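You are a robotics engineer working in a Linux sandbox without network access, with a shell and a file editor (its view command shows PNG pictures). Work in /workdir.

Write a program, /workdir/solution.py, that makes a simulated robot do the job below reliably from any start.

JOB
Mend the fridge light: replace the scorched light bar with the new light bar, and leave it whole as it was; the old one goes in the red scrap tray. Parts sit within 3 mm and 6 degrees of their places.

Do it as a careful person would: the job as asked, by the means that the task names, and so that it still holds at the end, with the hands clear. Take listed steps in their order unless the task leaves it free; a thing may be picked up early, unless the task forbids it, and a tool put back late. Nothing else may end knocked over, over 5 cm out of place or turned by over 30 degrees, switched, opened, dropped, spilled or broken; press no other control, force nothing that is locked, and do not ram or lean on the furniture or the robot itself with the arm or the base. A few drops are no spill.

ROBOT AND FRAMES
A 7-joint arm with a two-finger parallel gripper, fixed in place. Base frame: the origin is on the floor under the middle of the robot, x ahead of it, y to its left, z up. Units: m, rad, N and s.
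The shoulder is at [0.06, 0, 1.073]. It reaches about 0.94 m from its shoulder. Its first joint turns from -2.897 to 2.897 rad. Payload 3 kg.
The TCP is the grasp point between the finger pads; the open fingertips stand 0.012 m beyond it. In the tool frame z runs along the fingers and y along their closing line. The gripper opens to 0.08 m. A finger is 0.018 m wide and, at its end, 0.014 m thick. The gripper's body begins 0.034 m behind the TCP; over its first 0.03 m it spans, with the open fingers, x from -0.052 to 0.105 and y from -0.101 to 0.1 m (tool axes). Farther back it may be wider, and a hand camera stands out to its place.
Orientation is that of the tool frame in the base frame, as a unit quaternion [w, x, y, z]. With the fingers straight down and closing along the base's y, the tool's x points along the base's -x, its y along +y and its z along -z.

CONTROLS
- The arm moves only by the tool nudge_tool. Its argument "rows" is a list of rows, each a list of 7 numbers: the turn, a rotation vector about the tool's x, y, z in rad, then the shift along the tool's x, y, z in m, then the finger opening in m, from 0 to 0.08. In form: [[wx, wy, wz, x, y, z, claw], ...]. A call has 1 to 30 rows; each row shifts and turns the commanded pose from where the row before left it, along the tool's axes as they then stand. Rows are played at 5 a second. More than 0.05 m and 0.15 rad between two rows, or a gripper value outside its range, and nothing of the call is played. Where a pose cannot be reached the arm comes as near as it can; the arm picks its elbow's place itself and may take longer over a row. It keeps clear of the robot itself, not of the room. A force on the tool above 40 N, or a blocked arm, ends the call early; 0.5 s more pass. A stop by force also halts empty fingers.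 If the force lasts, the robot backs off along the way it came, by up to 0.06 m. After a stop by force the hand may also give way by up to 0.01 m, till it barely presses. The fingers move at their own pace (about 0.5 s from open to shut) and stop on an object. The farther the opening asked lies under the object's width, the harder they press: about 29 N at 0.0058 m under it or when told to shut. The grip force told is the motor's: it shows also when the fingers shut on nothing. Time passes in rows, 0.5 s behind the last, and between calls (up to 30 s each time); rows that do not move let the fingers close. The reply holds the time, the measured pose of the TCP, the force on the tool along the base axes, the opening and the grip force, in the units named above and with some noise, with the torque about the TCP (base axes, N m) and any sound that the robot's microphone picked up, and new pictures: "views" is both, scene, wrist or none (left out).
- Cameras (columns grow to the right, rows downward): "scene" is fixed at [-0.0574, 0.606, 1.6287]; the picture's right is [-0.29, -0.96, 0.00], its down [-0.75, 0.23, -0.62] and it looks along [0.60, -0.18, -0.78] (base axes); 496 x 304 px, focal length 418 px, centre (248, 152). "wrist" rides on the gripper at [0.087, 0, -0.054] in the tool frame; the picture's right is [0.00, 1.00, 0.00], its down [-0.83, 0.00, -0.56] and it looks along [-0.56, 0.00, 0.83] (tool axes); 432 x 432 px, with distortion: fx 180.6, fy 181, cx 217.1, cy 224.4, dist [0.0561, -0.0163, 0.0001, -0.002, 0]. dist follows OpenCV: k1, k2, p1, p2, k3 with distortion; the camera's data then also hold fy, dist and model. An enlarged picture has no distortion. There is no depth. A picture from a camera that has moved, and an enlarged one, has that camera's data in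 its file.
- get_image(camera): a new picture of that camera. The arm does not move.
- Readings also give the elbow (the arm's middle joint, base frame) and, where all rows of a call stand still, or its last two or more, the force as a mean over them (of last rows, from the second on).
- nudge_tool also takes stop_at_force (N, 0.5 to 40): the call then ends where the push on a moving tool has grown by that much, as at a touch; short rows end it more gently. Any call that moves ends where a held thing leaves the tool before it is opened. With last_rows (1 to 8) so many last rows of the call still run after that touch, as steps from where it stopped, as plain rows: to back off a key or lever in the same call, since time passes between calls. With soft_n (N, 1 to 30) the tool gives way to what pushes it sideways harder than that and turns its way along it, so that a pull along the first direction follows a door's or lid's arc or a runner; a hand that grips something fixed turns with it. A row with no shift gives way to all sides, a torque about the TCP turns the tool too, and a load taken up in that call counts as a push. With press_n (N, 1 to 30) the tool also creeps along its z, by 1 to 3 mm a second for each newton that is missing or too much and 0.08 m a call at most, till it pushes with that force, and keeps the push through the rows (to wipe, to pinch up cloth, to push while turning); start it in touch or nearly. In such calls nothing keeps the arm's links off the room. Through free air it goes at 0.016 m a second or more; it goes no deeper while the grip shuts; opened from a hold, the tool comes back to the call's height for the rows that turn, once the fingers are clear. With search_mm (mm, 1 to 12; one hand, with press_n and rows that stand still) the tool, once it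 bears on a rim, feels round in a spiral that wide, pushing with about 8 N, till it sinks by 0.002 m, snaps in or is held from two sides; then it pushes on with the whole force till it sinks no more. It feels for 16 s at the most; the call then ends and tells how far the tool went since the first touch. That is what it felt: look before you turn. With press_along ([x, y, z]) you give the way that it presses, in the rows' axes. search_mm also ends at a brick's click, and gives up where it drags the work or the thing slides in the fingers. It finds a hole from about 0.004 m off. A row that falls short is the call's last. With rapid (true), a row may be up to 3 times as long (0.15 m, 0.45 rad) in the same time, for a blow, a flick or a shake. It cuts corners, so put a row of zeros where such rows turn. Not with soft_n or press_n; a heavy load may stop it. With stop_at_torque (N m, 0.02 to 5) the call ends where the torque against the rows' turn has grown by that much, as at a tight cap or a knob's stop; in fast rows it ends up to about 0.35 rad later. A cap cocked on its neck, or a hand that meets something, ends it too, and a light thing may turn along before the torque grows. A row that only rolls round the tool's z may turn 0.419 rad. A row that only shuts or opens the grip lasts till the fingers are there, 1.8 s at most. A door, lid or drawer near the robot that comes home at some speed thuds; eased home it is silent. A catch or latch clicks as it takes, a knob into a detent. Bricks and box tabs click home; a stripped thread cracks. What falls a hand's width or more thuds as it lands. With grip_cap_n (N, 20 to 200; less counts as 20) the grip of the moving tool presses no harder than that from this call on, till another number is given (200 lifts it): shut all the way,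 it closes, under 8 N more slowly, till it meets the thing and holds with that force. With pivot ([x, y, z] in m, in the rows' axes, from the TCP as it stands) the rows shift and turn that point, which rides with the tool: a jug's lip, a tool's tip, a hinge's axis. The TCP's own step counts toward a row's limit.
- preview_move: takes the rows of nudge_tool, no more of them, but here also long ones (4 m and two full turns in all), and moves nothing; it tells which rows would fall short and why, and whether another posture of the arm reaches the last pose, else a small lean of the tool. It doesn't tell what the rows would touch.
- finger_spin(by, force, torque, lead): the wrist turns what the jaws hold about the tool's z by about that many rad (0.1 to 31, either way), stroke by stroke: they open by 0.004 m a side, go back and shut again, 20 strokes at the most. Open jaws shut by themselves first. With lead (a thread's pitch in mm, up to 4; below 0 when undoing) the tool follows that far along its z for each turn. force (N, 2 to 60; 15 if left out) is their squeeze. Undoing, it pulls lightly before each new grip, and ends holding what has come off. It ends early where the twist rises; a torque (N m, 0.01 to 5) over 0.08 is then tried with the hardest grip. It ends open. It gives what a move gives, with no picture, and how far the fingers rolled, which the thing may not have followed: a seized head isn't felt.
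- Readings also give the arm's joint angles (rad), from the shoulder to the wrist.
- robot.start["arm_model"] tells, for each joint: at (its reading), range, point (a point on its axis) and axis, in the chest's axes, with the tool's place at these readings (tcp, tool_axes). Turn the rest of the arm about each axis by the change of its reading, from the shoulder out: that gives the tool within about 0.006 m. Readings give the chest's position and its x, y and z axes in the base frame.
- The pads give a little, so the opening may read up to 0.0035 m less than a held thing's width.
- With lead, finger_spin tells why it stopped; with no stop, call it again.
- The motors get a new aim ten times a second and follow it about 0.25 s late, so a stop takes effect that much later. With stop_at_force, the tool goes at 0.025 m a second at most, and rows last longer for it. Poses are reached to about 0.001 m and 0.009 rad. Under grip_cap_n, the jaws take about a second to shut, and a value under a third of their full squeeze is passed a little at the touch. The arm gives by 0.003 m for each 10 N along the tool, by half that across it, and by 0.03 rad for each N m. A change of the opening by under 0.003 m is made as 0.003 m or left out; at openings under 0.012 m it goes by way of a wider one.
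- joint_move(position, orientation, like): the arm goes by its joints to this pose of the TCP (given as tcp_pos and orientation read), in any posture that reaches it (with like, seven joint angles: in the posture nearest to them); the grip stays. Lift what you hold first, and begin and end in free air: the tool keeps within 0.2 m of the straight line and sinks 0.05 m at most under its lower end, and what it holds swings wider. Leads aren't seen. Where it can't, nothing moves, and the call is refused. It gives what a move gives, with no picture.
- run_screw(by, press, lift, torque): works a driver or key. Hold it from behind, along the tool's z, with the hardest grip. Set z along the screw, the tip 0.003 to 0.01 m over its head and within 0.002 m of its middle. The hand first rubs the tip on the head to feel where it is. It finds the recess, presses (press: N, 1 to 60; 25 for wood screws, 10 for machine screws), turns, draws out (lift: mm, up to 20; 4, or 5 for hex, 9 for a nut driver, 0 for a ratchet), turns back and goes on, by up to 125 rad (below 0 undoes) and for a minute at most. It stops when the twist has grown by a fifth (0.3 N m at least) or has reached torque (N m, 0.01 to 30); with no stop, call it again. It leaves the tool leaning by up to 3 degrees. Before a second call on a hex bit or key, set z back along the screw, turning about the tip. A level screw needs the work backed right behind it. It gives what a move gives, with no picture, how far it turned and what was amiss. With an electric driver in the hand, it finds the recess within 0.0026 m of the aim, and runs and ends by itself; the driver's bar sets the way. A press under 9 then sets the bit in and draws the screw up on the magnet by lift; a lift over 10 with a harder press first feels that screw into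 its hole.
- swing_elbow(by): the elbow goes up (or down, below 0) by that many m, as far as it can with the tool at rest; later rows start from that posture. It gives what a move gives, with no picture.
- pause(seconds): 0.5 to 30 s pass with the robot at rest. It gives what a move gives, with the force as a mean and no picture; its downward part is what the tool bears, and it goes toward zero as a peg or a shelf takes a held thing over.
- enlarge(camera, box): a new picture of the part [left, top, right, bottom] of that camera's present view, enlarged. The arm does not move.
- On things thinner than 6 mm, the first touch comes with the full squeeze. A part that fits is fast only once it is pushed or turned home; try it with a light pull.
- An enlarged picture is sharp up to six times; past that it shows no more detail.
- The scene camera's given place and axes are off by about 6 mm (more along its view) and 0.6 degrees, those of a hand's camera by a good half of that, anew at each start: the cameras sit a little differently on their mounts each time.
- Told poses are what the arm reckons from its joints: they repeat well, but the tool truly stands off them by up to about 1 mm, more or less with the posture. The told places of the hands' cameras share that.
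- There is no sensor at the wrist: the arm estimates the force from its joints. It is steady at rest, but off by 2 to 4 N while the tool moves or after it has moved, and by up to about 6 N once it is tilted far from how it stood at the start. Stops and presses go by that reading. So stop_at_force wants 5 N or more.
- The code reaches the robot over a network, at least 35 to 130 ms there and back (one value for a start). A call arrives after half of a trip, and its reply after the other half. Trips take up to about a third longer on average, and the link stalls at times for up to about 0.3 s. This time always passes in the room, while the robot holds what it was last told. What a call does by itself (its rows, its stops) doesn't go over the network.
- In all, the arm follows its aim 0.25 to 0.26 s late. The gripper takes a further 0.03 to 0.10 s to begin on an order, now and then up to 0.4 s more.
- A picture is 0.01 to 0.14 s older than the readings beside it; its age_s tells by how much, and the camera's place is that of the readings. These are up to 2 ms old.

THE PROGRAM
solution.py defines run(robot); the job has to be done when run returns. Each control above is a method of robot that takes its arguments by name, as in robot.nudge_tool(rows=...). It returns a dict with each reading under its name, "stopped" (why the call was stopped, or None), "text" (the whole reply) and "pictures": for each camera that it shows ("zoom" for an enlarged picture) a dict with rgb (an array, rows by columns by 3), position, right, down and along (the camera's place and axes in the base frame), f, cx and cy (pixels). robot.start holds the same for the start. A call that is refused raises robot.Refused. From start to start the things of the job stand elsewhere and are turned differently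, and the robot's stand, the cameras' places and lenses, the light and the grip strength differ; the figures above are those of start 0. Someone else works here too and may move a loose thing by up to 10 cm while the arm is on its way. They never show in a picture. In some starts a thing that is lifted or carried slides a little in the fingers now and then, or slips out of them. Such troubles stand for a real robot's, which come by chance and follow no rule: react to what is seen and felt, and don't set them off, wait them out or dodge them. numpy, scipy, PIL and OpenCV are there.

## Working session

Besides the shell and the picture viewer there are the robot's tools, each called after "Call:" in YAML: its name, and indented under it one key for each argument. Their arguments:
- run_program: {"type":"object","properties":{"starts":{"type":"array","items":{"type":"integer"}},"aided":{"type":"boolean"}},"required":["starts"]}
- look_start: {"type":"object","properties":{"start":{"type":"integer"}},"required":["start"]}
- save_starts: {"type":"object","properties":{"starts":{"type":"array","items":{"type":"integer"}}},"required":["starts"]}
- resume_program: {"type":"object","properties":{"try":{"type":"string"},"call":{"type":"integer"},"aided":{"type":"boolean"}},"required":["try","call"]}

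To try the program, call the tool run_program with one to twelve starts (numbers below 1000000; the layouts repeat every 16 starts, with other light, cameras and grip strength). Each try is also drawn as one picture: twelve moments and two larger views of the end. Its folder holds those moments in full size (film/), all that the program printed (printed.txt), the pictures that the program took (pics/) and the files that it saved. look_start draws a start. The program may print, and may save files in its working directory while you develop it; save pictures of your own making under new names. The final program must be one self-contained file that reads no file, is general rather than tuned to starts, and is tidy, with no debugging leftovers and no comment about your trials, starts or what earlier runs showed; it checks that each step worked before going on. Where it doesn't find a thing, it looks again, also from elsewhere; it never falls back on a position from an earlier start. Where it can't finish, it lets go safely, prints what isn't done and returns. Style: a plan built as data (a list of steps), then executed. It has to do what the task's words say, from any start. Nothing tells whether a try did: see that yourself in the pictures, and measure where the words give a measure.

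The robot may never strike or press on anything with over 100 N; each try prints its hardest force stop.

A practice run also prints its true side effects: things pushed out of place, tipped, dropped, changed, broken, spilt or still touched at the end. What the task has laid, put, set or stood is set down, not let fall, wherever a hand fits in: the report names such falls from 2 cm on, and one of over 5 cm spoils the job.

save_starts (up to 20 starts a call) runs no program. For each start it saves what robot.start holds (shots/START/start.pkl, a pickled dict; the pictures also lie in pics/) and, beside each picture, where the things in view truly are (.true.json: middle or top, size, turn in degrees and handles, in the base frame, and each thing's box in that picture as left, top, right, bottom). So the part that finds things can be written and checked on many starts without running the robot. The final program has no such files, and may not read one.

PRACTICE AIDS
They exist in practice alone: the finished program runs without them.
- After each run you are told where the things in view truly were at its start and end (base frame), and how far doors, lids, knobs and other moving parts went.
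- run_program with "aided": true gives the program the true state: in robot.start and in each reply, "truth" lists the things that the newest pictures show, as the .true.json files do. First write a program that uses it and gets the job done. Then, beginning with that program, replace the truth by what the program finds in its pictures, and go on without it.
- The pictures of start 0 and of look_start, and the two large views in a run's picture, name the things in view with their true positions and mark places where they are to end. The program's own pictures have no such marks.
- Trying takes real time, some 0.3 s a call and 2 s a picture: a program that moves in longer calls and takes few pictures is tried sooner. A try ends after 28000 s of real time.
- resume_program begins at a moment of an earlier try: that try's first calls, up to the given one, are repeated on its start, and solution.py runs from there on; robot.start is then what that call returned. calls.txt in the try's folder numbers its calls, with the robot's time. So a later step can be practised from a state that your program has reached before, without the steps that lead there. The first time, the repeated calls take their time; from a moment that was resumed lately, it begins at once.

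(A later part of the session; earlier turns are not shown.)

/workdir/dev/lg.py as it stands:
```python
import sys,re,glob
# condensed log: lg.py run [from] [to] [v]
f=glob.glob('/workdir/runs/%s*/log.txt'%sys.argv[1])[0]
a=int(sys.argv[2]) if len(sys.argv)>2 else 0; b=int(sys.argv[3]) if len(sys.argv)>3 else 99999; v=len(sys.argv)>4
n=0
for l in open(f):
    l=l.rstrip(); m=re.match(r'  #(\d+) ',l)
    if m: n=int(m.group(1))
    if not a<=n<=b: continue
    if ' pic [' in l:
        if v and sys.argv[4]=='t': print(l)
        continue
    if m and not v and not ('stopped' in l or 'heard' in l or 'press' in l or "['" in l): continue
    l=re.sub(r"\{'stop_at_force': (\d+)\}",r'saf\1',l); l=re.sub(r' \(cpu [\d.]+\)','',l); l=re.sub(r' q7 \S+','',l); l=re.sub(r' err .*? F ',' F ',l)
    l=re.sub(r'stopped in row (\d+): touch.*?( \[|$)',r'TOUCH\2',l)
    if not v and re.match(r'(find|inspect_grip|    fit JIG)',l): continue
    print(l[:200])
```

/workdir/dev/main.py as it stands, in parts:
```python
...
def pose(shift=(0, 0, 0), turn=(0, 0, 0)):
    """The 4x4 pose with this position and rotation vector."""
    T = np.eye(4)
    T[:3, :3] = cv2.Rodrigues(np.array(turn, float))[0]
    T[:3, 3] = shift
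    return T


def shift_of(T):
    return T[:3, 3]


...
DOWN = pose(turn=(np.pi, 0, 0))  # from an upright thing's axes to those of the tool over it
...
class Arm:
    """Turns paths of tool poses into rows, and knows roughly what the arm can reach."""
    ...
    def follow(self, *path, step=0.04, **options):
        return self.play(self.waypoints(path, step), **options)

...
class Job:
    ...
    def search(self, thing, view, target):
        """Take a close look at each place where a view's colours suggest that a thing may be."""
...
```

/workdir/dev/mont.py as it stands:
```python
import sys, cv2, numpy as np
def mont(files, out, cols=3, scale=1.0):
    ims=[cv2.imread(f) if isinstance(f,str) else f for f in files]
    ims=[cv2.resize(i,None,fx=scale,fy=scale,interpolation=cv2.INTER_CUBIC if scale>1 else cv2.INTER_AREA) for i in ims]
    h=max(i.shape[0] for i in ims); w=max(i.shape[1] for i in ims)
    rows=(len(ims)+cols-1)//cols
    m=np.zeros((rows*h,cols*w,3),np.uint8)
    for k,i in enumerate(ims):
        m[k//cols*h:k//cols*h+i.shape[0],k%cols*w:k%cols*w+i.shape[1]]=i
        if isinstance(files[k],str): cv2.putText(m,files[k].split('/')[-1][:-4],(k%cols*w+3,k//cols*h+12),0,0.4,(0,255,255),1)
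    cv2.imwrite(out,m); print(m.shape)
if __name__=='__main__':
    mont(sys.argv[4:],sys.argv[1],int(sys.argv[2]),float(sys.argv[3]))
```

Call:
run_program:
  starts: [0,3,6,9]
  aided: true

```text
start 0: the program ran to its end; ended at 701 s after 333 calls; force stops 0; side effects: none; picture: runs/022_start0/film.png
truly, at the start (base frame, m): new light bar middle [0.74, 0.565, 0.746], turned 85.0 degrees; reflector middle [0.414, 0.626, 0.792], turned -45.0 degrees; diffuser middle [0.414, 0.626, 0.802], turned -45.0 degrees; push clip middle [0.374, 0.665, 0.804], turned -45.0 degrees; push clip middle [0.453, 0.586, 0.804], turned -45.0 degrees; light cover middle [0.414, 0.626, 0.795], turned -45.0 degrees; red scrap tray top [0.502, 0.373, 0.744], turned -63.0 degrees; scrap tray middle [0.502, 0.373, 0.752], turned -63.0 degrees
truly, at the end (base frame, m): new light bar middle [0.413, 0.625, 0.78], turned 135.0 degrees; reflector middle [0.414, 0.625, 0.792], turned -44.0 degrees; diffuser middle [0.203, 0.697, 0.746], turned -45.0 degrees; push clip middle [0.594, 0.464, 0.747], turned 66.0 degrees; push clip middle [0.567, 0.497, 0.747], turned -43.0 degrees; light cover middle [0.317, 0.529, 0.761], turned -45.0 degrees; scorched light bar middle [0.503, 0.373, 0.75], turned -63.0 degrees; red scrap tray top [0.503, 0.373, 0.744], turned -63.0 degrees; scrap tray middle [0.503, 0.373, 0.752], turned -63.0 degrees; leaflet middle [0.581, 0.82, 0.873], turned -32.0 degrees
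Stopped: the reflector cannot be reached.
Not done: put the reflector back; push the second clip home; push the first clip home; put the diffuser back; snap the cover on.
calls 333 pics 96 ['the reflector does not go into its seat', 'the reflector does not go into its seat', 'the reflector cannot be reached', 'the reflector cannot be reached']

start 3: the program ran to its end; ended at 302 s after 170 calls; force stops 0; side effects: none; picture: runs/022_start3/film.png
truly, at the start (base frame, m): new light bar middle [0.82, 0.13, 0.746], turned -174.0 degrees; reflector middle [0.635, 0.45, 0.792], turned -90.0 degrees; diffuser middle [0.635, 0.45, 0.802], turned -90.0 degrees; push clip middle [0.635, 0.506, 0.804], turned -90.0 degrees; push clip middle [0.635, 0.394, 0.804], turned -90.0 degrees; light cover middle [0.635, 0.45, 0.795], turned -90.0 degrees; scorched light bar middle [0.635, 0.45, 0.78], turned -90.0 degrees; red scrap tray top [0.598, 0.107, 0.744], turned -70.0 degrees; scrap tray middle [0.598, 0.107, 0.752], turned -70.0 degrees
truly, at the end (base frame, m): new light bar middle [0.5, 0.266, 0.806], turned 95.0 degrees; diffuser middle [0.536, 0.3, 0.746], turned -90.0 degrees; push clip middle [0.474, 0.299, 0.747], turned -91.0 degrees; push clip middle [0.599, 0.288, 0.747], turned -90.0 degrees; light cover middle [0.499, 0.45, 0.761], turned -90.0 degrees; scorched light bar middle [0.599, 0.107, 0.75], turned -70.0 degrees; red scrap tray top [0.598, 0.107, 0.744], turned -70.0 degrees; scrap tray middle [0.598, 0.107, 0.752], turned -70.0 degrees; leaflet middle [0.887, 0.422, 0.873], turned -75.0 degrees
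Stopped: gave up on the new bar: the arm was stopped on its way.
Not done: set the new bar on the pins; put the reflector back; push the second clip home; push the first clip home; put the diffuser back; snap the cover on.
calls 170 pics 36 ['the arm was stopped on its way', 'the arm was stopped on its way', 'the arm was stopped on its way', 'the arm was stopped on its way', 'the arm was stopped on its way', 'the arm was stopped on its way', 'something lies where the new bar was to go', 'the arm was stopped on its way', 'the arm was stopped on its way', 'the arm was stopped on its way', 'gave up on the new bar: the arm was stopped on its way', 'the arm was stopped on its way', 'the arm was stopped on its way', 'the arm was stopped on its way']

start 6: the program ran to its end; ended at 222 s after 132 calls; force stops 0; side effects: none; picture: runs/022_start6/film.png
truly, at the start (base frame, m): new light bar middle [0.557, 0.639, 0.746], turned 151.0 degrees; reflector middle [0.201, 0.697, 0.792], turned -45.0 degrees; diffuser middle [0.201, 0.697, 0.802], turned -45.0 degrees; push clip middle [0.162, 0.736, 0.804], turned -45.0 degrees; push clip middle [0.241, 0.657, 0.804], turned -45.0 degrees; light cover middle [0.201, 0.697, 0.795], turned -45.0 degrees; scorched light bar middle [0.201, 0.697, 0.78], turned -45.0 degrees; red scrap tray top [0.423, 0.481, 0.744], turned 20.0 degrees; scrap tray middle [0.423, 0.481, 0.752], turned 20.0 degrees
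truly, at the end (base frame, m): new light bar middle [0.244, 0.468, 0.746], turned -8.0 degrees; reflector middle [-0.011, 0.769, 0.746], turned -45.0 degrees; diffuser middle [0.244, 0.552, 0.746], turned 2.0 degrees; push clip middle [0.351, 0.618, 0.747], turned -46.0 degrees; push clip middle [0.29, 0.557, 0.747], turned -45.0 degrees; light cover middle [0.105, 0.6, 0.761], turned -45.0 degrees; scorched light bar middle [0.423, 0.481, 0.75], turned 19.0 degrees; red scrap tray top [0.423, 0.481, 0.744], turned 20.0 degrees; scrap tray middle [0.423, 0.481, 0.752], turned 20.0 degrees
Stopped: the arm was stopped on its way.
Not done: set the new bar on the pins; put the reflector back; push the second clip home; push the first clip home; put the diffuser back; snap the cover on.
calls 132 pics 32 ['the arm was stopped on its way']

start 9: the program ran to its end; ended at 677 s after 342 calls; force stops 0; side effects: none; picture: runs/022_start9/film.png
truly, at the start (base frame, m): new light bar middle [0.307, 0.55, 0.746], turned -134.0 degrees; reflector middle [0.307, 0.732, 0.792], turned -45.0 degrees; diffuser middle [0.307, 0.732, 0.802], turned -45.0 degrees; push clip middle [0.268, 0.772, 0.804], turned -45.0 degrees; light cover middle [0.307, 0.732, 0.795], turned -45.0 degrees; red scrap tray top [0.543, 0.554, 0.744], turned 119.0 degrees
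truly, at the end (base frame, m): new light bar middle [0.307, 0.732, 0.78], turned -45.0 degrees; reflector middle [0.105, 0.776, 0.746], turned -45.0 degrees; diffuser middle [0.414, 0.521, 0.746], turned -45.0 degrees; push clip middle [0.046, 0.77, 0.747], turned -46.0 degrees; push clip middle [0.343, 0.503, 0.747], turned -45.0 degrees; light cover middle [0.202, 0.644, 0.761], turned -45.0 degrees; scorched light bar middle [0.543, 0.555, 0.75], turned -61.0 degrees; red scrap tray top [0.543, 0.554, 0.744], turned 119.0 degrees
Stopped: gave up on the reflector: the reflector sits badly in the hand.
Not done: put the reflector back; push the second clip home; push the first clip home; put the diffuser back; snap the cover on.
calls 342 pics 88 ['the reflector does not go into its seat', 'the reflector does not go into its seat', 'the reflector does not go into its seat', 'the reflector sits badly in the hand', 'the reflector does not go into its seat', 'the reflector does not go into its seat', 'the reflector sits badly in the hand', 'gave up on the reflector: the reflector sits badly in the hand']
```

```bash
cd /workdir && python3 dev/lg.py 022_start3 112 140 v | cut -c1-220 | head -50; echo; python3 dev/lg.py 022_start6 108 132 v | cut -c1-220 | head -50
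```

```text
  #112 t183.7 n30  at 326.0 134.9 68.9 | 585 -529 1599  F [-1.0, -2.5, -2.9] w38.2/38 g0
  #113 t184.7 n2  at 325.8 134.8 69.0 | 585 -529 1599  F [-1.1, -2.2, -3.2] w38.2/38 g0
pick new bar
  #115 t185.9 n3  at 325.8 134.8 69.0 | 585 -529 1599  F [-1.1, -2.1, -3.1] w38.2/38 g0
  #116 t188.7 n11 saf6 at 325.3 134.1 16.7 | 584 -528 1600  F [-1.5, -0.9, -2.4] w38.2/38 g0
  #117 t190.5 n5  at 325.2 134.0 17.0 | 585 -520 1599  F [-1.9, -0.8, -2.4] w23.8/0 g33
  #118 t191.8 n4  at 325.3 133.9 68.8 | 584 -522 1599  F [-0.4, -1.4, -3.4] w23.8/0 g32
   grip -51.5 0.1 17.0 | 0 -698 -0
lay
  #119 t199.5 n30  at 242.8 -104.2 169.5 | -50 747 128  F [2.6, -2.3, 0.1] w23.8/0 g31
  #120 t200.8 n4  at 236.8 -124.9 169.2 | 4 877 -1  F [2.8, -1.3, -1.6] w23.8/0 g32
  #121 t203.4 n10 saf6 at 236.1 -124.3 122.7 | 3 876 -1  F [2.5, -0.4, -0.9] w23.8/0 g32
  #122 t205.1 n7 saf6 at 236.1 -124.4 116.8 | 3 876 -1  F [3.1, -0.3, 0.3] w23.8/0 g32 stopped in row 6: the force on the tool changed by as much a
  #123 t206.3 n2  at 236.1 -124.3 116.8 | 3 876 -1  F [3.0, -0.4, -1.1] w37.8/38 g0
  #124 t207.4 n3  at 236.4 -124.9 157.3 | 3 876 -1  F [3.7, -1.2, 0.5] w37.8/38 g0
  #125 t208.2 n1  at 236.2 -125.2 169.3 | 3 876 -1  F [3.6, -0.8, -0.4] w37.8/38 g0
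find new bar
  #127 t211.9 n15  at 213.3 -124.5 168.8 | -4 -803 -5  F [-2.6, -1.0, 0.0] w37.8/38 g0
pick new bar
  #129 t213.1 n3  at 213.4 -124.5 168.9 | -4 -803 -5  F [-2.7, -1.0, 0.1] w37.8/38 g0
  #130 t215.9 n11 saf6 at 213.9 -124.8 116.5 | 0 -802 4  F [-2.5, -1.7, 0.1] w37.8/38 g0
  #131 t217.6 n5  at 213.9 -124.8 116.5 | 0 -802 4  F [-2.5, -1.8, 0.5] w23.8/0 g32
  #132 t219.0 n4  at 214.3 -125.2 169.5 | -1 -803 1  F [-2.1, -2.5, -0.5] w23.8/0 g32
   grip 11.0 -0.1 116.5 | -1226 -0 -2892
lay
  #133 t223.7 n18  at 246.9 87.7 88.9 | -2 590 5  F [2.1, 0.4, -0.3] w23.8/0 g32
  #134 t226.3 n10 saf6 at 246.9 88.2 42.1 | -2 596 4  F [2.8, -0.7, 0.0] w23.8/0 g32
  #135 t228.2 n7 saf6 at 247.2 88.6 29.9 | -2 601 2  F [1.7, -1.3, 1.0] w23.8/0 g32
  #136 t229.4 n2  at 246.8 87.8 29.7 | -0 588 4  F [2.7, -2.0, 0.4] w37.4/38 g0
  #137 t230.6 n3  at 246.6 87.6 69.9 | -0 588 2  F [2.2, -1.2, -0.6] w37.4/38 g0
  #138 t231.3 n1  at 247.7 86.8 89.1 | -0 588 2  F [2.6, -0.5, -1.1] w37.4/38 g0
DROP new bar flipped
move new bar seat
find new bar
hunt
  #140 t236.6 n23  at 235.1 -5.2 359.6 | 132 196 -1203  F [0.3, -0.2, -0.6] w80.0/80 g0

  #108 t176.7 n1  at 308.8 3.1 71.7 | -2 -1 1129  F [1.1, 0.3, -0.7] w34.4/34 g0
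    fit SCORCHED_BAR sup 0.89  at 308.9 4.3 4.3 | 0 -0 1121  moved 0.1 0.4 0.3 | 0 -0 -0
find new bar
  #110 t179.6 n10  at 292.0 213.0 70.5 | 119 17 277  F [-0.9, 0.3, 0.3] w38.4/38 g0
    fit NEW_BAR sup 0.94  at 292.4 209.8 -0.0 | 1 -1 -2861  moved -0.0 2.3 0.0 | 0 -0 1
FLIPPING new bar
find new bar
  #112 t182.6 n11  at 243.1 194.8 73.2 | 215 -680 229  F [0.9, -1.5, -1.5] w50.4/50 g0
pick new bar
  #114 t184.0 n3  at 244.1 195.6 73.1 | 215 -680 229  F [0.3, -1.3, -0.9] w50.4/50 g0
  #115 t186.8 n11 saf6 at 243.3 195.6 21.4 | 215 -680 229  F [0.7, 0.3, -0.1] w50.4/50 g0
  #116 t188.6 n5  at 243.1 195.6 21.5 | 215 -680 229  F [1.0, 0.7, 0.3] w23.2/0 g37
  #117 t190.1 n4  at 243.8 195.0 73.9 | 214 -678 229  F [1.6, 0.0, -2.1] w23.2/0 g37
   grip 51.3 -0.3 21.4 | -1081 -0 -2950
lay
  #118 t196.5 n27  at 128.0 -162.1 168.6 | 7 864 -3  F [0.5, 1.3, -0.7] w23.2/0 g37
  #119 t199.2 n10 saf6 at 128.5 -161.7 121.2 | 1 869 -6  F [-2.2, 0.4, 0.1] w23.2/0 g37
  #120 t200.8 n7 saf6 at 128.5 -161.9 117.7 | -2 870 3  F [-1.7, -0.1, 0.7] w23.2/0 g37 stopped in row 5: the force on the tool changed by as much a
  #121 t202.0 n2  at 128.5 -162.0 117.6 | -2 870 3  F [-1.7, 0.2, -0.1] w38.4/38 g0
  #122 t203.2 n3  at 128.7 -162.1 157.5 | -3 868 3  F [-2.2, 1.6, -1.3] w38.4/38 g0
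  #123 t204.0 n1  at 128.1 -162.7 169.3 | -2 870 3  F [-1.4, 0.6, -0.3] w38.4/38 g0
find new bar
  #125 t207.7 n15  at 101.9 -162.3 168.9 | -1 -799 -1  F [2.1, 0.1, 0.6] w38.4/38 g0
pick new bar
  #127 t209.1 n3  at 101.9 -162.2 169.0 | -1 -799 -1  F [2.2, 0.3, 0.6] w38.4/38 g0
  #128 t211.9 n11 saf6 at 101.7 -161.7 117.4 | -1 -799 -1  F [1.6, 0.8, 1.1] w38.4/38 g0
  #129 t213.7 n5  at 101.7 -161.9 117.4 | 1 -800 8  F [1.9, 0.2, 0.5] w23.6/0 g37
  #130 t215.3 n4  at 101.7 -162.1 169.5 | 1 -800 8  F [1.0, 0.5, -1.2] w0.0/0 g26 stopped in row 4: the held thing left the tool; the commande
!! Setback the arm was stopped on its way
withdraw
  #131 t216.5 n2  at 101.7 -162.1 169.4 | 1 -800 8  F [1.2, 0.3, -1.1] w38.0/38 g0
  #132 t222.0 n24  at 55.2 -82.9 359.3 | 105 204 -981  F [-0.4, -0.2, -0.1] w79.6/80 g0
```

```bash
cd /workdir && grep -n "FLIPPING\|DROP" runs/022_start0/log.txt runs/022_start9/log.txt; python3 dev/lg.py 022_start0 200 333 | cut -c1-180 | head -70
```

```text
runs/022_start0/log.txt:248:FLIPPING new bar
runs/022_start0/log.txt:286:DROP new bar flipped
runs/022_start0/log.txt:364:FLIPPING reflector
runs/022_start0/log.txt:400:DROP reflector flipped
runs/022_start9/log.txt:197:FLIPPING new bar
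runs/022_start9/log.txt:234:DROP new bar flipped
runs/022_start9/log.txt:312:FLIPPING reflector
runs/022_start9/log.txt:348:DROP reflector flipped
    fit NEW_BAR sup 0.79  at 350.3 -0.1 0.5 | -3 -0 -3139  moved -0.2 -0.4 0.0 | 0 2 0
pick new bar
   grip -0.4 0.2 17.1 | -0 -5 -0
fit
    fit NEW_BAR sup 0.94  at -0.4 -0.8 79.0 | 1 -0 2  moved -0.6 -0.0 0.0 | 0 -1 0
   grip 0.3 0.2 17.1 | -0 -4 -0
  #210 t422.7 n6 saf6 at 0.5 0.2 51.3 | 2 -4 3  F [-0.4, 0.1, 2.5] w23.4/0 g28 stopped in row 6: the force on the tool changed by as much a
    fit NEW_BAR sup 0.96  at 0.1 0.3 34.0 | -0 0 5  moved 0.4 0.4 0.0 | -0 0 5
    fit REFLECTOR sup 0.67  at 251.6 75.9 1.3 | -0 -1 1  moved 0.3 0.1 0.2 | -0 -0 0
FLIPPING reflector
pick reflector
   grip -52.9 0.2 17.5 | 0 -696 -0
lay
  #225 t450.0 n7 saf6 at -113.1 -98.4 120.2 | 4 873 0  F [-2.1, -3.1, -1.5] w33.5/0 g29 stopped in row 6: the force on the tool changed by as much a
pick reflector
   grip 11.1 -0.2 121.4 | 1220 -0 2895
lay
DROP reflector flipped
move reflector seat
hunt
    matches white [[0.564, 0.545, 0.732, -0.557]]
    matches white [[0.374, 0.672, 0.478, 2.3], [0.209, 0.447, 0.586, 1.4], [0.198, 0.447, 0.593, 0.1], [0.185, 0.372, 0.661, 1.5]]
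    fit REFLECTOR sup 0.52  at 287.4 76.5 0.5 | -0 -1 3134  moved -0.3 1.4 0.5 | -0 0 51
    fit REFLECTOR_BACK sup 0.43  at 287.0 80.3 -0.2 | 0 -0 3134  moved 0.3 -2.3 -0.2 | -0 -0 51
    fit REFLECTOR_SIDE sup 0.25  at 287.7 75.9 0.0 | -0 0 -7  moved -0.7 2.1 0.0 | 0 0 -3091
    fit REFLECTOR sup 0.76  at 286.6 74.1 2.9 | 3 -0 3133  moved 0.8 2.4 2.4 | 0 -2 -1
pick reflector
   grip 0.7 0.2 15.3 | 0 -3 -0
fit
    fit REFLECTOR sup 0.73  at 0.3 -0.2 77.5 | 1 9 3  moved -0.4 -0.0 -0.5 | 0 8 0
    fit REFLECTOR sup 0.77  at 0.2 -0.5 77.4 | 2 11 7  moved -0.4 -0.3 -0.7 | 1 9 4
   grip 0.9 0.2 15.9 | -0 -11 -0
  #257 t515.2 n6 saf6 at 0.8 0.4 64.6 | -2 -12 2  F [-1.6, -0.2, 1.2] w33.2/0 g29 stopped in row 3: the force on the tool changed by as much a
  #258 t532.3 n2 {'press_n': 8, 'search_mm': 3} at 1.6 -0.1 62.8 | -3 -19 -29  F [-5.4, -8.2, 16.3] w33.3/0 g29  ['the tool went since the first touch: [0.0002, -0.001, -0.0017]']
    fit REFLECTOR sup 0.43  at -0.2 -0.5 46.0 | -0 -0 -4  moved -0.5 -0.4 0.0 | -0 -0 -5
hunt
    matches white [[0.883, 0.536, 0.739, -0.565]]
    fit LEAFLET sup 0.67  at 5.4 165.9 -0.0 | -0 -0 232  moved -1.5 0.1 0.0 | -0 -0 14
    matches white [[0.204, 0.449, 0.588, 1.4], [0.201, 0.449, 0.593, 0.1], [0.196, 0.371, 0.666, 0.2], [0.193, 0.376, 0.668, 1.4]]
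    fit REFLECTOR sup 0.00  at 50.5 -0.6 -0.0 | -0 0 2183  moved 1.7 0.0 0.0 | 0 0 -0
    fit REFLECTOR_BACK sup 0.00  at 51.5 -2.0 -0.0 | 0 0 2183  moved 0.0 0.0 0.0 | 0 0 -0
    fit REFLECTOR_SIDE sup 0.15  at 46.8 -2.8 -0.0 | -0 -0 -815  moved 2.1 4.3 -0.0 | -0 0 -2999
    fit REFLECTOR sup 0.00  at 48.0 1.6 -0.0 | 0 0 883  moved 0.0 0.0 0.0 | 0 0 -0
    fit REFLECTOR_BACK sup 0.00  at 48.0 1.6 -0.0 | 0 0 883  moved 0.0 0.0 0.0 | 0 0 -0
    fit REFLECTOR_SIDE sup 0.15  at 47.4 0.9 -0.0 | 0 0 -2225  moved -0.8 0.0 0.0 | 0 0 -3108
    fit REFLECTOR sup 0.03  at -59.1 -1.7 -0.0 | -0 0 979  moved -0.5 0.9 0.0 | -0 0 -5
    fit REFLECTOR_BACK sup 0.00  at -58.1 -1.8 -0.0 | 0 0 983  moved 0.0 0.0 0.0 | 0 0 0
    fit REFLECTOR_SIDE sup 0.14  at -53.3 4.4 -0.0 | -0 0 1006  moved 7.8 -0.6 -0.0 | -0 0 22
    fit REFLECTOR sup 0.00  at -57.0 4.5 -0.0 | -0 0 2183  moved 1.2 -0.0 0.0 | 0 0 -0
    fit REFLECTOR_BACK sup 0.00  at -56.3 3.5 -0.0 | 0 0 2183  moved 0.0 -0.0 0.0 | 0 0 -0
    fit REFLECTOR_SIDE sup 0.21  at -60.7 2.2 -0.0 | 0 -0 -833  moved 1.4 4.4 -0.0 | -0 -0 -3016
    matches white [[0.506, 0.512, 0.755, -0.565]]
    matches white [[0.211, 0.481, 0.583, 0.7], [0.21, 0.361, 0.663, 0.4], [0.203, 0.454, 0.586, 0.1], [0.198, 0.381, 0.663, 1.4]]
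    fit REFLECTOR sup 0.00  at 77.9 16.2 -0.0 | -0 -0 1570  moved -1.2 -0.0 -0.0 | -0 -0 86
    fit REFLECTOR_BACK sup 0.00  at 78.0 17.4 -0.0 | 0 0 1483  moved -0.0 0.0 0.0 | 0 0 -0
    fit REFLECTOR_SIDE sup 0.21  at 78.3 15.3 -0.0 | 0 0 1614  moved -2.1 -0.5 -0.0 | 0 -0 130
    fit REFLECTOR sup 0.00  at -61.7 -6.2 -0.0 | -0 0 1187  moved 4.7 0.0 0.0 | -0 0 3
    fit REFLECTOR_BACK sup 0.00  at -63.4 -10.6 -0.0 | 0 0 1183  moved -0.0 -0.0 0.0 | 0 0 0
    fit REFLECTOR_SIDE sup 0.10  at -70.3 -19.4 0.0 | 0 -0 -2222  moved -10.8 3.1 0.0 | -0 0 2878
    fit REFLECTOR sup 0.05  at 51.7 -4.0 -0.0 | -0 -0 901  moved -6.2 1.6 -0.0 | -0 -0 18
    fit REFLECTOR_BACK sup 0.00  at 56.8 -0.2 -0.0 | 0 0 883  moved 0.0 0.0 0.0 | 0 0 -0
    fit REFLECTOR_SIDE sup 0.11  at 51.5 2.8 -0.0 | -0 -0 913  moved -1.0 6.0 -0.0 | -0 0 30
    fit REFLECTOR sup 0.06  at -39.1 8.5 -0.0 | -0 0 2257  moved -1.8 -11.2 0.0 | 0 0 74
    fit REFLECTOR_BACK sup 0.00  at -48.6 4.0 -0.0 | 0 0 2178  moved 0.0 -0.8 0.0 | 0 -0 -5
    fit REFLECTOR_SIDE sup 0.20  at -52.7 3.9 -0.0 | 0 -0 2218  moved 2.3 2.6 -0.0 | 0 -0 35
    scour 6.7 s
    fit REFLECTOR sup 0.71  at 0.5 1.2 49.0 | 16 2 -11  moved 0.5 1.2 3.0 | 16 2 -11
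    fit REFLECTOR sup 0.62  at -0.7 -0.6 48.9 | -39 4 -10  moved -1.2 -1.8 -0.1 | -54 2 1
pick reflector
   grip -0.2 0.2 15.0 | -0 3 0
```

```bash
cd /workdir && python3 dev/lg.py 022_start3 140 170 v | cut -c1-260 | head -60; grep -n "stopped" runs/022_start3/log.txt | tail -3 | cut -c1-500; sed -n 1,3p runs/022_start3/calls.txt; sed -n 175,190p runs/022_start3/calls.txt | cut -c1-200
```

```text
  #140 t236.6 n23  at 235.1 -5.2 359.6 | 132 196 -1203  F [0.3, -0.2, -0.6] w80.0/80 g0
    matches white [[0.911, 0.794, 0.4, -1.31]]
    fit LEAFLET sup 0.20  at 53.8 161.3 0.0 | 0 0 264  moved 5.7 1.9 0.0 | 0 0 2
    matches white [[0.681, 0.724, 0.25, 1.6], [0.35, 0.536, 0.285, 1.6], [0.212, 0.619, 0.538, 3.1], [0.191, 0.634, 0.51, 2.5]]
    fit NEW_BAR sup 0.35  at 200.3 88.7 -0.2 | 0 -0 3125  moved -1.1 -0.4 -0.2 | -0 -0 -46
    fit NEW_BAR_BACK sup 1.00  at 200.3 88.7 -0.2 | 0 -0 3125  moved -1.1 -0.4 -0.3 | -0 -0 -46
  #143 t247.0 n30  at 250.4 88.7 68.7 | 771 -9 3036  F [2.2, -1.6, 0.4] w37.4/38 g0
  #144 t247.9 n2  at 250.7 88.3 68.8 | 770 -9 3033  F [2.3, -1.5, 0.5] w37.4/38 g0
    fit NEW_BAR sup 0.51  at 200.3 88.0 -0.4 | 0 -0 3126  moved -0.0 0.7 -0.1 | 0 0 1
    fit NEW_BAR_BACK sup 1.00  at 200.3 88.0 -0.4 | 0 -0 3126  moved -0.0 0.7 -0.1 | 0 -0 1
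pick new bar
  #146 t249.5 n3  at 251.5 87.8 68.8 | 770 -9 3033  F [2.0, -0.6, 0.4] w37.4/38 g0
  #147 t252.2 n11 saf6 at 251.3 87.8 17.6 | 770 -9 3033  F [1.9, -1.9, -0.1] w37.4/38 g0
  #148 t254.0 n5  at 252.0 87.3 16.9 | 768 -6 3034  F [2.0, -0.9, 0.1] w23.8/0 g32
  #149 t255.4 n4  at 251.7 87.5 69.3 | 770 -4 3033  F [1.5, 0.1, -0.6] w23.8/0 g32
   grip -51.7 0.1 17.3 | -0 -496 -0
lay
  #150 t262.9 n30  at 243.1 -44.2 169.2 | 285 421 -1171  F [0.0, -1.4, -0.7] w23.8/0 g32
  #151 t267.6 n16  at 237.0 -113.4 169.3 | 81 996 -138  F [2.1, -1.2, -1.6] w23.8/0 g32 stopped in row 14: the arm was blocked; the commanded pose i ['the forearm leant on something, up to 38 N']
!! Setback the arm was stopped on its way
lay
  #152 t268.9 n4  at 236.2 -114.0 168.9 | 79 995 -132  F [1.9, -1.1, -1.9] w23.8/0 g32 stopped in row 2: the arm was blocked (forearm on something  ['the forearm leant on something, up to 29 N']
!! Setback the arm was stopped on its way
lay
  #153 t271.2 n4  at 224.2 -114.8 168.8 | 76 998 -123  F [3.1, -1.8, -1.9] w23.8/0 g32 stopped in row 2: the arm was blocked; the commanded pose is ['the forearm leant on something, up to 47 N', 'hard
!! Setback the arm was stopped on its way
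lay
  #154 t272.7 n4  at 223.2 -119.0 168.3 | 50 1023 -64  F [1.8, 0.5, -0.5] w23.8/0 g32 stopped in row 3: the arm was blocked; the commanded pose is ['the forearm leant on something, up to 28 N', 'harde
!! Setback the arm was stopped on its way
lay
  #155 t274.2 n3  at 222.0 -120.7 168.6 | 42 1028 -48  F [3.2, -0.8, -1.3] w23.8/0 g31 stopped in row 2: the arm was blocked; the commanded pose is ['the forearm leant on something, up to 32 N', 'hard
!! Setback the arm was stopped on its way
lay
  #156 t276.4 n3  at 209.0 -122.0 169.7 | 40 1028 -36  F [2.1, -0.7, -1.5] w23.8/0 g32 stopped in row 2: the arm was blocked (forearm on something  ['the forearm leant on something, up to 44 N', 'hard
!! Setback the arm was stopped on its way
lay
  #157 t278.2 n3  at 209.2 -122.2 169.5 | 37 1028 -33  F [2.4, -1.0, -1.6] w23.8/0 g32  ['hardest press of base, trunk or arm so far: 41 N']
  #158 t280.7 n11 saf6 at 206.6 -123.8 151.0 | 23 1046 -22  F [2.3, -2.0, -0.9] w23.8/0 g32 stopped in row 6: the arm was blocked (forearm on something  ['the forearm leant on something, up to 22 N', 
  #159 t282.4 n1  at 202.6 -125.4 161.6 | 7 1060 -8  F [2.3, -0.9, -0.6] w23.8/0 g32 stopped in row 1: the arm was blocked; the commanded pose is ['the forearm leant on something, up to 38 N', 'hardes
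!! Setback something lies where the new bar was to go
lay
  #160 t285.1 n5  at 198.5 -127.1 169.2 | -8 1079 7  F [2.5, -0.8, -1.0] w23.8/0 g32 stopped in row 4: the arm was blocked; the commanded pose is ['the forearm leant on something, up to 35 N', 'hardes
!! Setback the arm was stopped on its way
lay
  #161 t287.6 n3  at 195.8 -128.0 169.0 | -12 1095 20  F [2.4, -0.9, -1.6] w23.8/0 g32 stopped in row 2: the arm was blocked; the commanded pose is ['the forearm leant on something, up to 43 N', 'hard
!! Setback the arm was stopped on its way
lay
  #162 t289.9 n3  at 194.8 -128.3 168.3 | -33 1111 41  F [3.3, -1.1, 0.1] w23.8/0 g32 stopped in row 2: the arm was blocked; the commanded pose is ['the forearm leant on something, up to 50 N', 'harde
!! Setback the arm was stopped on its way
!! Stuck gave up on the new bar: the arm was stopped on its way
withdraw
lay
  #163 t291.5 n3  at 205.5 -128.6 168.2 | -47 1130 60  F [3.1, -0.1, 0.4] w23.8/0 g32 stopped in row 3: the arm was blocked; the commanded pose is ['the forearm leant on something, up to 19 N', 'harde
!! Setback the arm was stopped on its way
lay
  #164 t292.9 n3  at 204.5 -131.1 168.9 | -51 1131 68  F [3.3, -0.1, 0.2] w23.8/0 g32 stopped in row 2: the arm was blocked; the commanded pose is ['the forearm leant on something, up to 31 N', 'harde
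!! Setback the arm was stopped on its way
lay
  #165 t294.3 n3  at 204.1 -132.7 169.1 | -53 1130 74  F [3.6, -0.9, -0.1] w23.8/0 g32 stopped in row 2: the arm was blocked (forearm on something  ['the forearm leant on something, up to 34 N', 'hard
!! Setback the arm was stopped on its way
301:  #166 t297.4 n30 {'stop_at_force': 6} at 201.0 -134.1 116.9 | -54 1132 72  err -91.5 -10.6 36.0 | -113 92 40  F [2.5, -1.9, 1.2] w23.8/0 g32 q7 -1.36 stopped in row 12: the force on the tool changed by as much  ['the forearm leant on something, up to 29 N', 'hardest press of base, trunk or arm so far: 41 N']
304:  #169 t300.6 n2  at 205.8 -131.6 157.9 | -47 1124 65  err 4.3 -9.1 -14.7 | -103 84 37  F [2.9, -1.6, 0.0] w37.4/38 g0 q7 -1.31 stopped in row 2: the arm was blocked; the commanded pose is ['the forearm leant on something, up to 29 N', 'hardest press of base, trunk or arm so far: 41 N']
305:  #170 t302.3 n24  at 192.3 -132.3 174.8 | -48 1125 65  err 160.1 70.1 -154.0 | -637 827 791  F [2.2, -1.5, 0.3] w80.0/80 g0 q7 -1.27 stopped in row 2: the arm was blocked (forearm on something  ['the forearm leant on something, up to 27 N', 'hardest press of base, trunk or arm so far: 41 N']
1 2.4 s nudge_tool
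2 2.4 s enlarge
3 5.7 s enlarge
```

View /workdir/runs/022_start3/film.png

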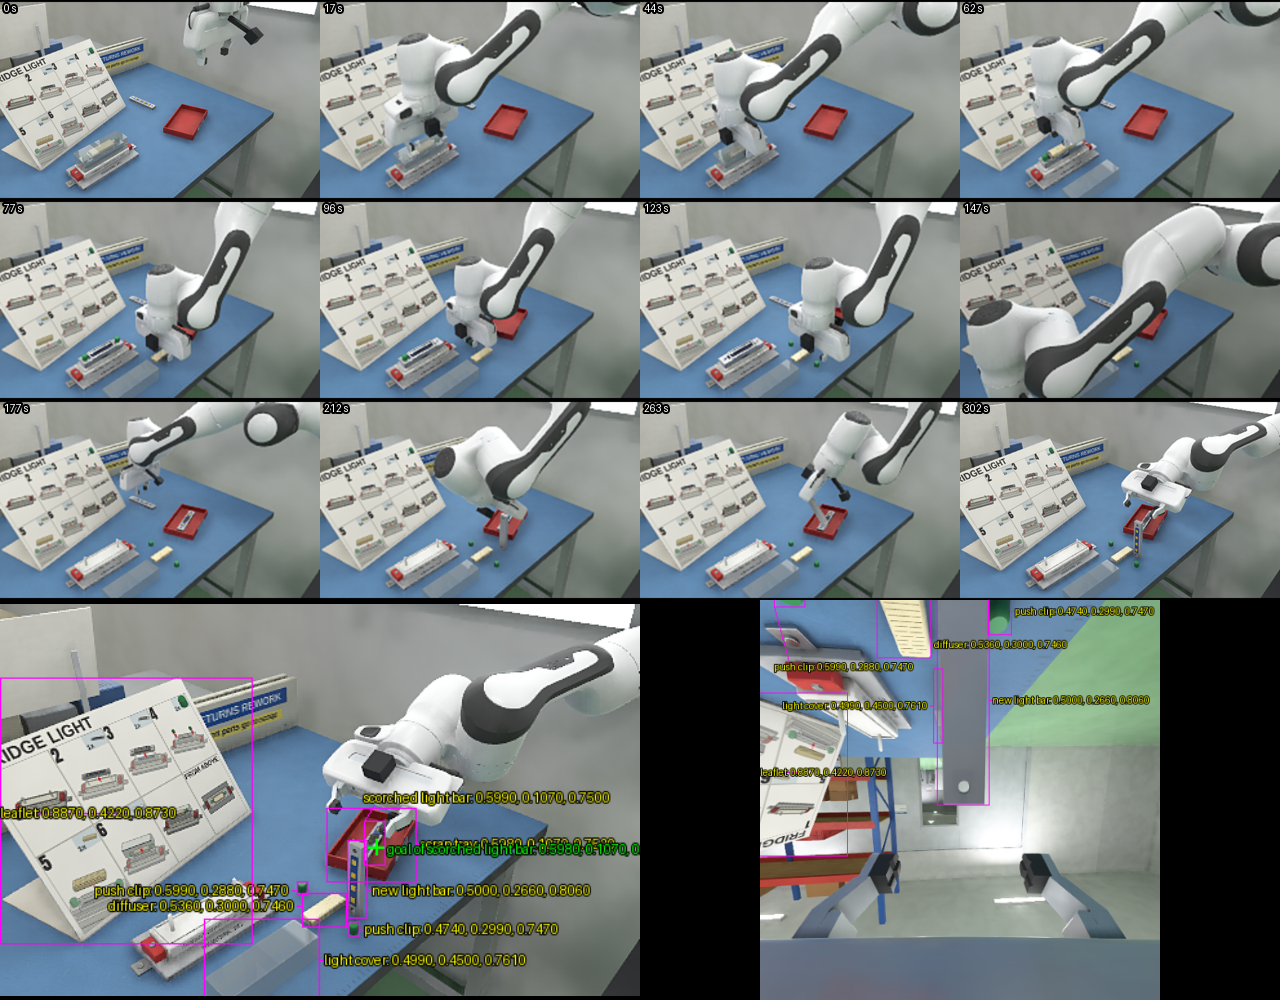

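```bash
cd /workdir && tail -25 runs/022_start3/calls.txt; ls runs/022_start3/film; cp solution.py dev/solution_flip.py; cat > solution.py <<'E'
def run(robot):
    s=robot.start
    for k in ('tcp_pos','orientation','joint angles','elbow','chest position'): print(k,s[k])
    print(s['arm_model'] if 'arm_model' in s else None)
    r=robot.get_image(camera='scene')
E
```

```text
146 249.5 s nudge_tool
147 252.2 s nudge_tool
148 254.0 s nudge_tool
149 255.4 s nudge_tool
150 262.9 s nudge_tool
151 267.6 s nudge_tool
152 268.9 s nudge_tool
153 271.2 s nudge_tool
154 272.7 s nudge_tool
155 274.2 s nudge_tool
156 276.4 s nudge_tool
157 278.2 s nudge_tool
158 280.7 s nudge_tool
159 282.4 s nudge_tool
160 285.1 s nudge_tool
161 287.6 s nudge_tool
162 289.9 s nudge_tool
163 291.5 s nudge_tool
164 292.9 s nudge_tool
165 294.3 s nudge_tool
166 297.4 s nudge_tool
167 298.6 s nudge_tool
168 299.7 s nudge_tool
169 300.6 s nudge_tool
170 302.3 s nudge_tool
00_0s.png
01_17s.png
02_44s.png
03_62s.png
04_77s.png
05_96s.png
06_123s.png
07_147s.png
08_177s.png
09_212s.png
10_263s.png
11_302s.png
```

Call:
resume_program:
  try: "022_start3"
  call: 151

```text
start 3: the program ran to its end; ended at 268 s after 1 calls; force stops 0; side effects: rw bar is still touched; picture: runs/023_start3/film.png
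truly, at the start (base frame, m): new light bar middle [0.82, 0.13, 0.746], turned -174.0 degrees; reflector middle [0.635, 0.45, 0.792], turned -90.0 degrees; diffuser middle [0.635, 0.45, 0.802], turned -90.0 degrees; push clip middle [0.635, 0.506, 0.804], turned -90.0 degrees; push clip middle [0.635, 0.394, 0.804], turned -90.0 degrees; light cover middle [0.635, 0.45, 0.795], turned -90.0 degrees; scorched light bar middle [0.635, 0.45, 0.78], turned -90.0 degrees; red scrap tray top [0.598, 0.107, 0.744], turned -70.0 degrees; scrap tray middle [0.598, 0.107, 0.752], turned -70.0 degrees
truly, at the end (base frame, m): new light bar middle [0.524, 0.219, 0.857], turned 92.0 degrees; reflector middle [0.486, 0.651, 0.746], turned -90.0 degrees; diffuser middle [0.536, 0.3, 0.746], turned -90.0 degrees; push clip middle [0.474, 0.299, 0.747], turned -91.0 degrees; push clip middle [0.599, 0.288, 0.747], turned -90.0 degrees; light cover middle [0.499, 0.45, 0.761], turned -90.0 degrees; scorched light bar middle [0.599, 0.107, 0.75], turned -70.0 degrees; red scrap tray top [0.598, 0.107, 0.744], turned -70.0 degrees; scrap tray middle [0.598, 0.107, 0.752], turned -70.0 degrees; leaflet middle [0.887, 0.422, 0.873], turned -75.0 degrees
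tcp_pos [0.5222, 0.2124, 0.9082]
orientation [0.365, -0.572, 0.666, 0.31]
joint angles [-1.255, 1.18, 1.264, 2.557, -0.583, 0.164, -1.107]
elbow [0.2279, -0.262, 1.1699]
chest position [0.0, 0.0007, 1.0731]
{'at': [0.52691, -0.35797, 0.01972, 2.4117, 0.00803, 1.08769, 0.54175], 'range': [[-2.86234, 2.86234], [-1.72788, 1.72788], [-2.86234, 2.86234], [0.10472, 3.03687], [-2.86234, 2.86234], [-0.57596, 3.12414], [-3.64774, 2.07694]], 'point': [[0.06, 0.0, 0.0], [0.06, 0.0, 0.0], [-0.0357, -0.0557, 0.296], [0.0303, -0.0154, 0.3249], [0.3541, 0.1803, 0.2196], [0.3541, 0.1803, 0.2196], [0.4295, 0.2257, 0.1126]], 'axis': [[0.0, 0.0, 1.0], [-0.5029, 0.8644, 0.0], [-0.3028, -0.1762, 0.9366], [-0.5188, 0.8549, -0.0069], [0.7588, 0.4567, -0.4644], [-0.5156, 0.8568, 0.0001], [0.0, 0.0002, -1.0]], 'slides': [False, False, False, False, False, False, False], 'tcp': [0.4295, 0.2257, 0.0126], 'tool_axes': [[-1.0, 0.0, 0.0], [0.0, 1.0, 0.0002], [0.0, 0.0002, -1.0]]}
```

```bash
cd /workdir && ls runs/023_start3/pics | tail -3; python3 dev/mont.py pics/m1.png 2 1.3 runs/023_start3/pics/*scene.png
```

```text
186_scene.json
186_scene.png
(395, 1290, 3)
```

View /workdir/pics/m1.png

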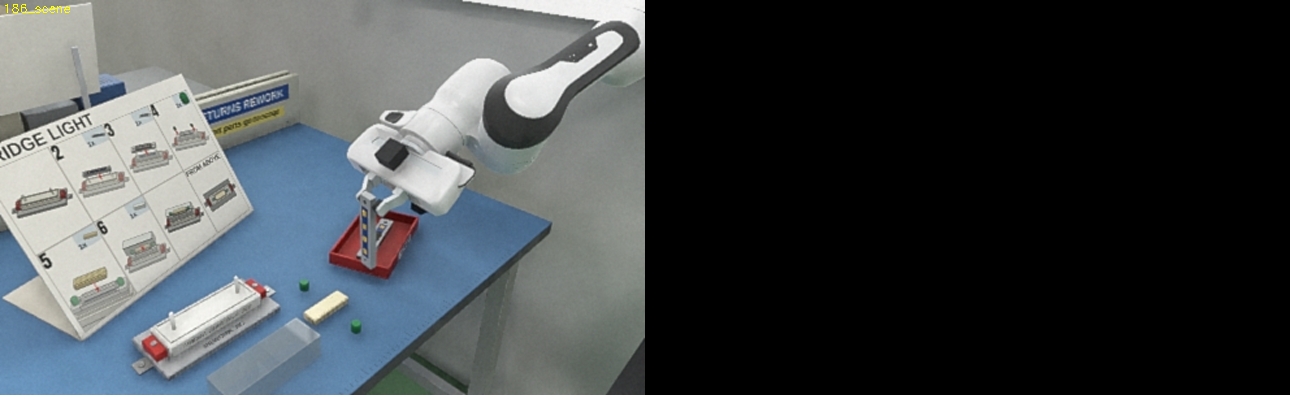

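```bash
cd /workdir && (cat dev/main.py; cat <<'E'

def run(robot):
    np.set_printoptions(precision=2, suppress=True)
    arm = Arm(robot); arm.claw = 0.0
    def show(tag): print(tag, np.array(arm.reading['joint angles']), np.array(arm.reading['elbow']), (arm.reading.get('stopped') or '')[:40])
    show('start')
    arm.reading = robot.swing_elbow(by=0.3); show('swung'); print(arm.reading['text'][:150])
    b = 0.45
    def P(r, lean, axis, flip, z=0.93): return pose((0.06 + r*np.cos(b), r*np.sin(b), z), (0,0,b)) @ pose(turn=np.array(axis)*lean) @ pose(turn=(0,0,flip)) @ DOWN
    arm.follow(P(0.55, 0, (0,1,0), np.pi)); show('upright')
    for l in (-0.5, -0.8, -1.1, 0, 0.5, 0.8, 1.1, 0):
        arm.follow(P(0.55, l, (0,1,0), np.pi)); show('radial %.1f' % l)
    for l in (0.4, 0.8, 0, -0.4, -0.8, 0):
        arm.follow(P(0.55, l, (1,0,0), np.pi)); show('side %.1f' % l)
E
) > solution.py
```

```text
(no output)
```

Call:
resume_program:
  try: "022_start3"
  call: 151

```text
start 3: the program ran to its end; ended at 295 s after 16 calls; force stops 0; side effects: rw bar is still touched; picture: runs/024_start3/film.png
truly, at the start (base frame, m): new light bar middle [0.82, 0.13, 0.746], turned -174.0 degrees; reflector middle [0.635, 0.45, 0.792], turned -90.0 degrees; diffuser middle [0.635, 0.45, 0.802], turned -90.0 degrees; push clip middle [0.635, 0.506, 0.804], turned -90.0 degrees; push clip middle [0.635, 0.394, 0.804], turned -90.0 degrees; light cover middle [0.635, 0.45, 0.795], turned -90.0 degrees; scorched light bar middle [0.635, 0.45, 0.78], turned -90.0 degrees; red scrap tray top [0.598, 0.107, 0.744], turned -70.0 degrees; scrap tray middle [0.598, 0.107, 0.752], turned -70.0 degrees
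truly, at the end (base frame, m): new light bar middle [0.519, 0.223, 0.896], turned 26.0 degrees; reflector middle [0.486, 0.651, 0.746], turned -90.0 degrees; diffuser middle [0.536, 0.3, 0.746], turned -90.0 degrees; push clip middle [0.474, 0.299, 0.747], turned -91.0 degrees; push clip middle [0.599, 0.288, 0.747], turned -90.0 degrees; light cover middle [0.499, 0.45, 0.761], turned -90.0 degrees; scorched light bar middle [0.599, 0.107, 0.75], turned -70.0 degrees; red scrap tray top [0.598, 0.107, 0.744], turned -70.0 degrees; scrap tray middle [0.598, 0.107, 0.752], turned -70.0 degrees; leaflet middle [0.887, 0.422, 0.873], turned -75.0 degrees
start [-1.25  1.18  1.26  2.56 -0.58  0.16 -1.11] [ 0.23 -0.26  1.17] stopped in row 14: the arm was blocked; 
swung [-0.86  0.36  1.11  2.46  1.39  0.62 -2.48] [ 0.21 -0.06  1.36] 
t: 270.4
tcp_pos: [0.5219, 0.2127, 0.909]
orientation: [0.365, -0.571, 0.667, 0.309]
force: [2.1, 0.2, -1.6]
wrist_torque: [-0.14, -0.4, 0.18]
width: 
upright [ 0.12  0.21  0.33  2.2  -0.1   0.74  0.07] [0.2  0.04 1.37] 
radial -0.5 [ 0.22  0.15  0.17  2.52 -0.34 -0.02  0.28] [0.18 0.04 1.37] 
radial -0.8 [ 0.91  0.28 -0.53  2.61 -0.26 -0.54  0.29] [0.19 0.1  1.36] 
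radial -1.1 [ 0.74  0.27 -0.33  2.62 -0.14 -0.57  0.16] [0.2  0.09 1.36] 
radial 0.0 [ 0.08  0.21  0.37  2.21 -0.11  0.74  0.08] [0.2  0.04 1.37] 
radial 0.5 [ 0.18  0.48  0.3   1.75 -0.12  1.44  0.09] [0.27 0.06 1.32] 
radial 0.8 [ 0.24  0.71  0.28  1.41 -0.13  1.84  0.1 ] [0.31 0.09 1.26] 
radial 1.1 [ 0.31  1.    0.25  0.99 -0.13  2.27  0.1 ] [0.35 0.11 1.18] 
radial 0.0 [ 0.14  0.21  0.32  2.2  -0.1   0.74  0.07] [0.2  0.04 1.37] 
side 0.4 [-0.04  0.25  0.41  2.18  0.42  0.82 -0.39] [0.21 0.03 1.36] 
side 0.8 [-0.2   0.35  0.46  2.09  0.74  1.06 -0.68] [0.24 0.   1.34] 
side 0.0 [ 0.15  0.21  0.3   2.21 -0.1   0.74  0.07] [0.2  0.04 1.37] 
side -0.4 [ 0.33  0.24  0.23  2.15 -0.6   0.9   0.52] [0.2  0.07 1.36] 
side -0.8 [ 0.49  0.33  0.19  2.07 -0.92  1.19  0.8 ] [0.21 0.1  1.35] 
side 0.0 [ 0.15  0.21  0.3   2.21 -0.09  0.74  0.07] [0.2  0.05 1.37]
```

```bash
cd /workdir && cat > dev/bend.py <<'E'
import sys,re,glob; sys.path.insert(0,'/workdir/dev')
from main import *
S=np.array([0.06,0,1.073])
def bend(T):
    wrist = shift_of(T) - 0.207*T[:3,2] - S
    x,y,z = wrist @ T[:3,:3]
    wrist = wrist - 0.088*T[:3,:2] @ (x,y)/np.hypot(x,y)
    d=norm(wrist)
    descent = np.arccos(min(1,(d*d+0.0475)/(0.786*d))) - np.arcsin(wrist[2]/d) + 0.21
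    F = pose(turn=(0,0,np.arctan2(wrist[1],wrist[0]))) @ pose(turn=(0,descent,0))
    a,c,b = T[:3,2] @ F[:3,:3]
    return np.arccos(a), np.arctan2(c,-b), -b+0.6*abs(c), d
if __name__=='__main__':
    b=0.45
    def P(r, lean, axis, flip, z=0.93): return pose((0.06 + r*np.cos(b), r*np.sin(b), z), (0,0,b)) @ pose(turn=np.array(axis)*lean) @ pose(turn=(0,0,flip)) @ DOWN
    for l in (0,-.5,-.8,.5,.8,1.1): print('radial',l,np.round(bend(P(.55,l,(0,1,0),np.pi)),2))
    for l in (.4,.8): print('side',l,np.round(bend(P(.55,l,(1,0,0),np.pi)),2))
    for f in sorted(glob.glob('runs/01[5-8]_*/log.txt')):
        J=None; worst=(9,)
        for l in open(f):
            m=re.search(r'jig (\S+) (\S+) (\S+) \| (\S+) (\S+) (\S+)',l)
            if m and 'correction' in l: v=np.array(m.groups(),float)/1000; J=pose(v[:3],v[3:])
            m=re.search(r'#(\d+) t.* at (\S+) (\S+) (\S+) \| (\S+) (\S+) (\S+)  err',l)
            if m and J is not None:
                v=np.array(m.groups()[1:],float)/1000; T=J@pose(v[:3],v[3:])@DOWN
                r=bend(T); worst=min(worst,(round(r[2],2),m.group(1),round(float(np.arccos(-T[2,2])),2),round(r[3],3)))
        print(f[5:16],[float(x) for x in worst],end='; ')
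E
python3 dev/bend.py
```

```text
radial 0 [0.74 0.   0.67 0.47]
radial -0.5 [ 0.03  3.14 -0.03  0.37]
radial -0.8 [ 0.53  3.14 -0.5   0.35]
radial 0.5 [1.43 0.   0.99 0.58]
radial 0.8 [1.83 0.   0.97 0.64]
radial 1.1 [2.26 0.   0.77 0.7 ]
side 0.4 [0.85 0.54 0.88 0.47]
side 0.8 [1.12 0.87 1.   0.48]
015_start13 [9.0]; 015_start14 [9.0]; 015_start15 [9.0]; 015_start21 [9.0]; 015_start28 [9.0]; 015_start31 [9.0]; 015_start34 [9.0]; 015_start35 [9.0]; 016_start21 [0.42, 66.0, 0.0, 0.459]; 017_start13 [0.46, 41.0, 0.0, 0.524]; 017_start14 [0.52, 118.0, 0.0, 0.558]; 017_start15 [0.43, 38.0, 0.0, 0.406]; 017_start28 [0.56, 40.0, 0.01, 0.565]; 017_start34 [0.63, 25.0, 0.0, 0.535]; 017_start35 [0.46, 53.0, 0.01, 0.518]; 018_start21 [0.2, 105.0, 0.0, 0.376]; 
```

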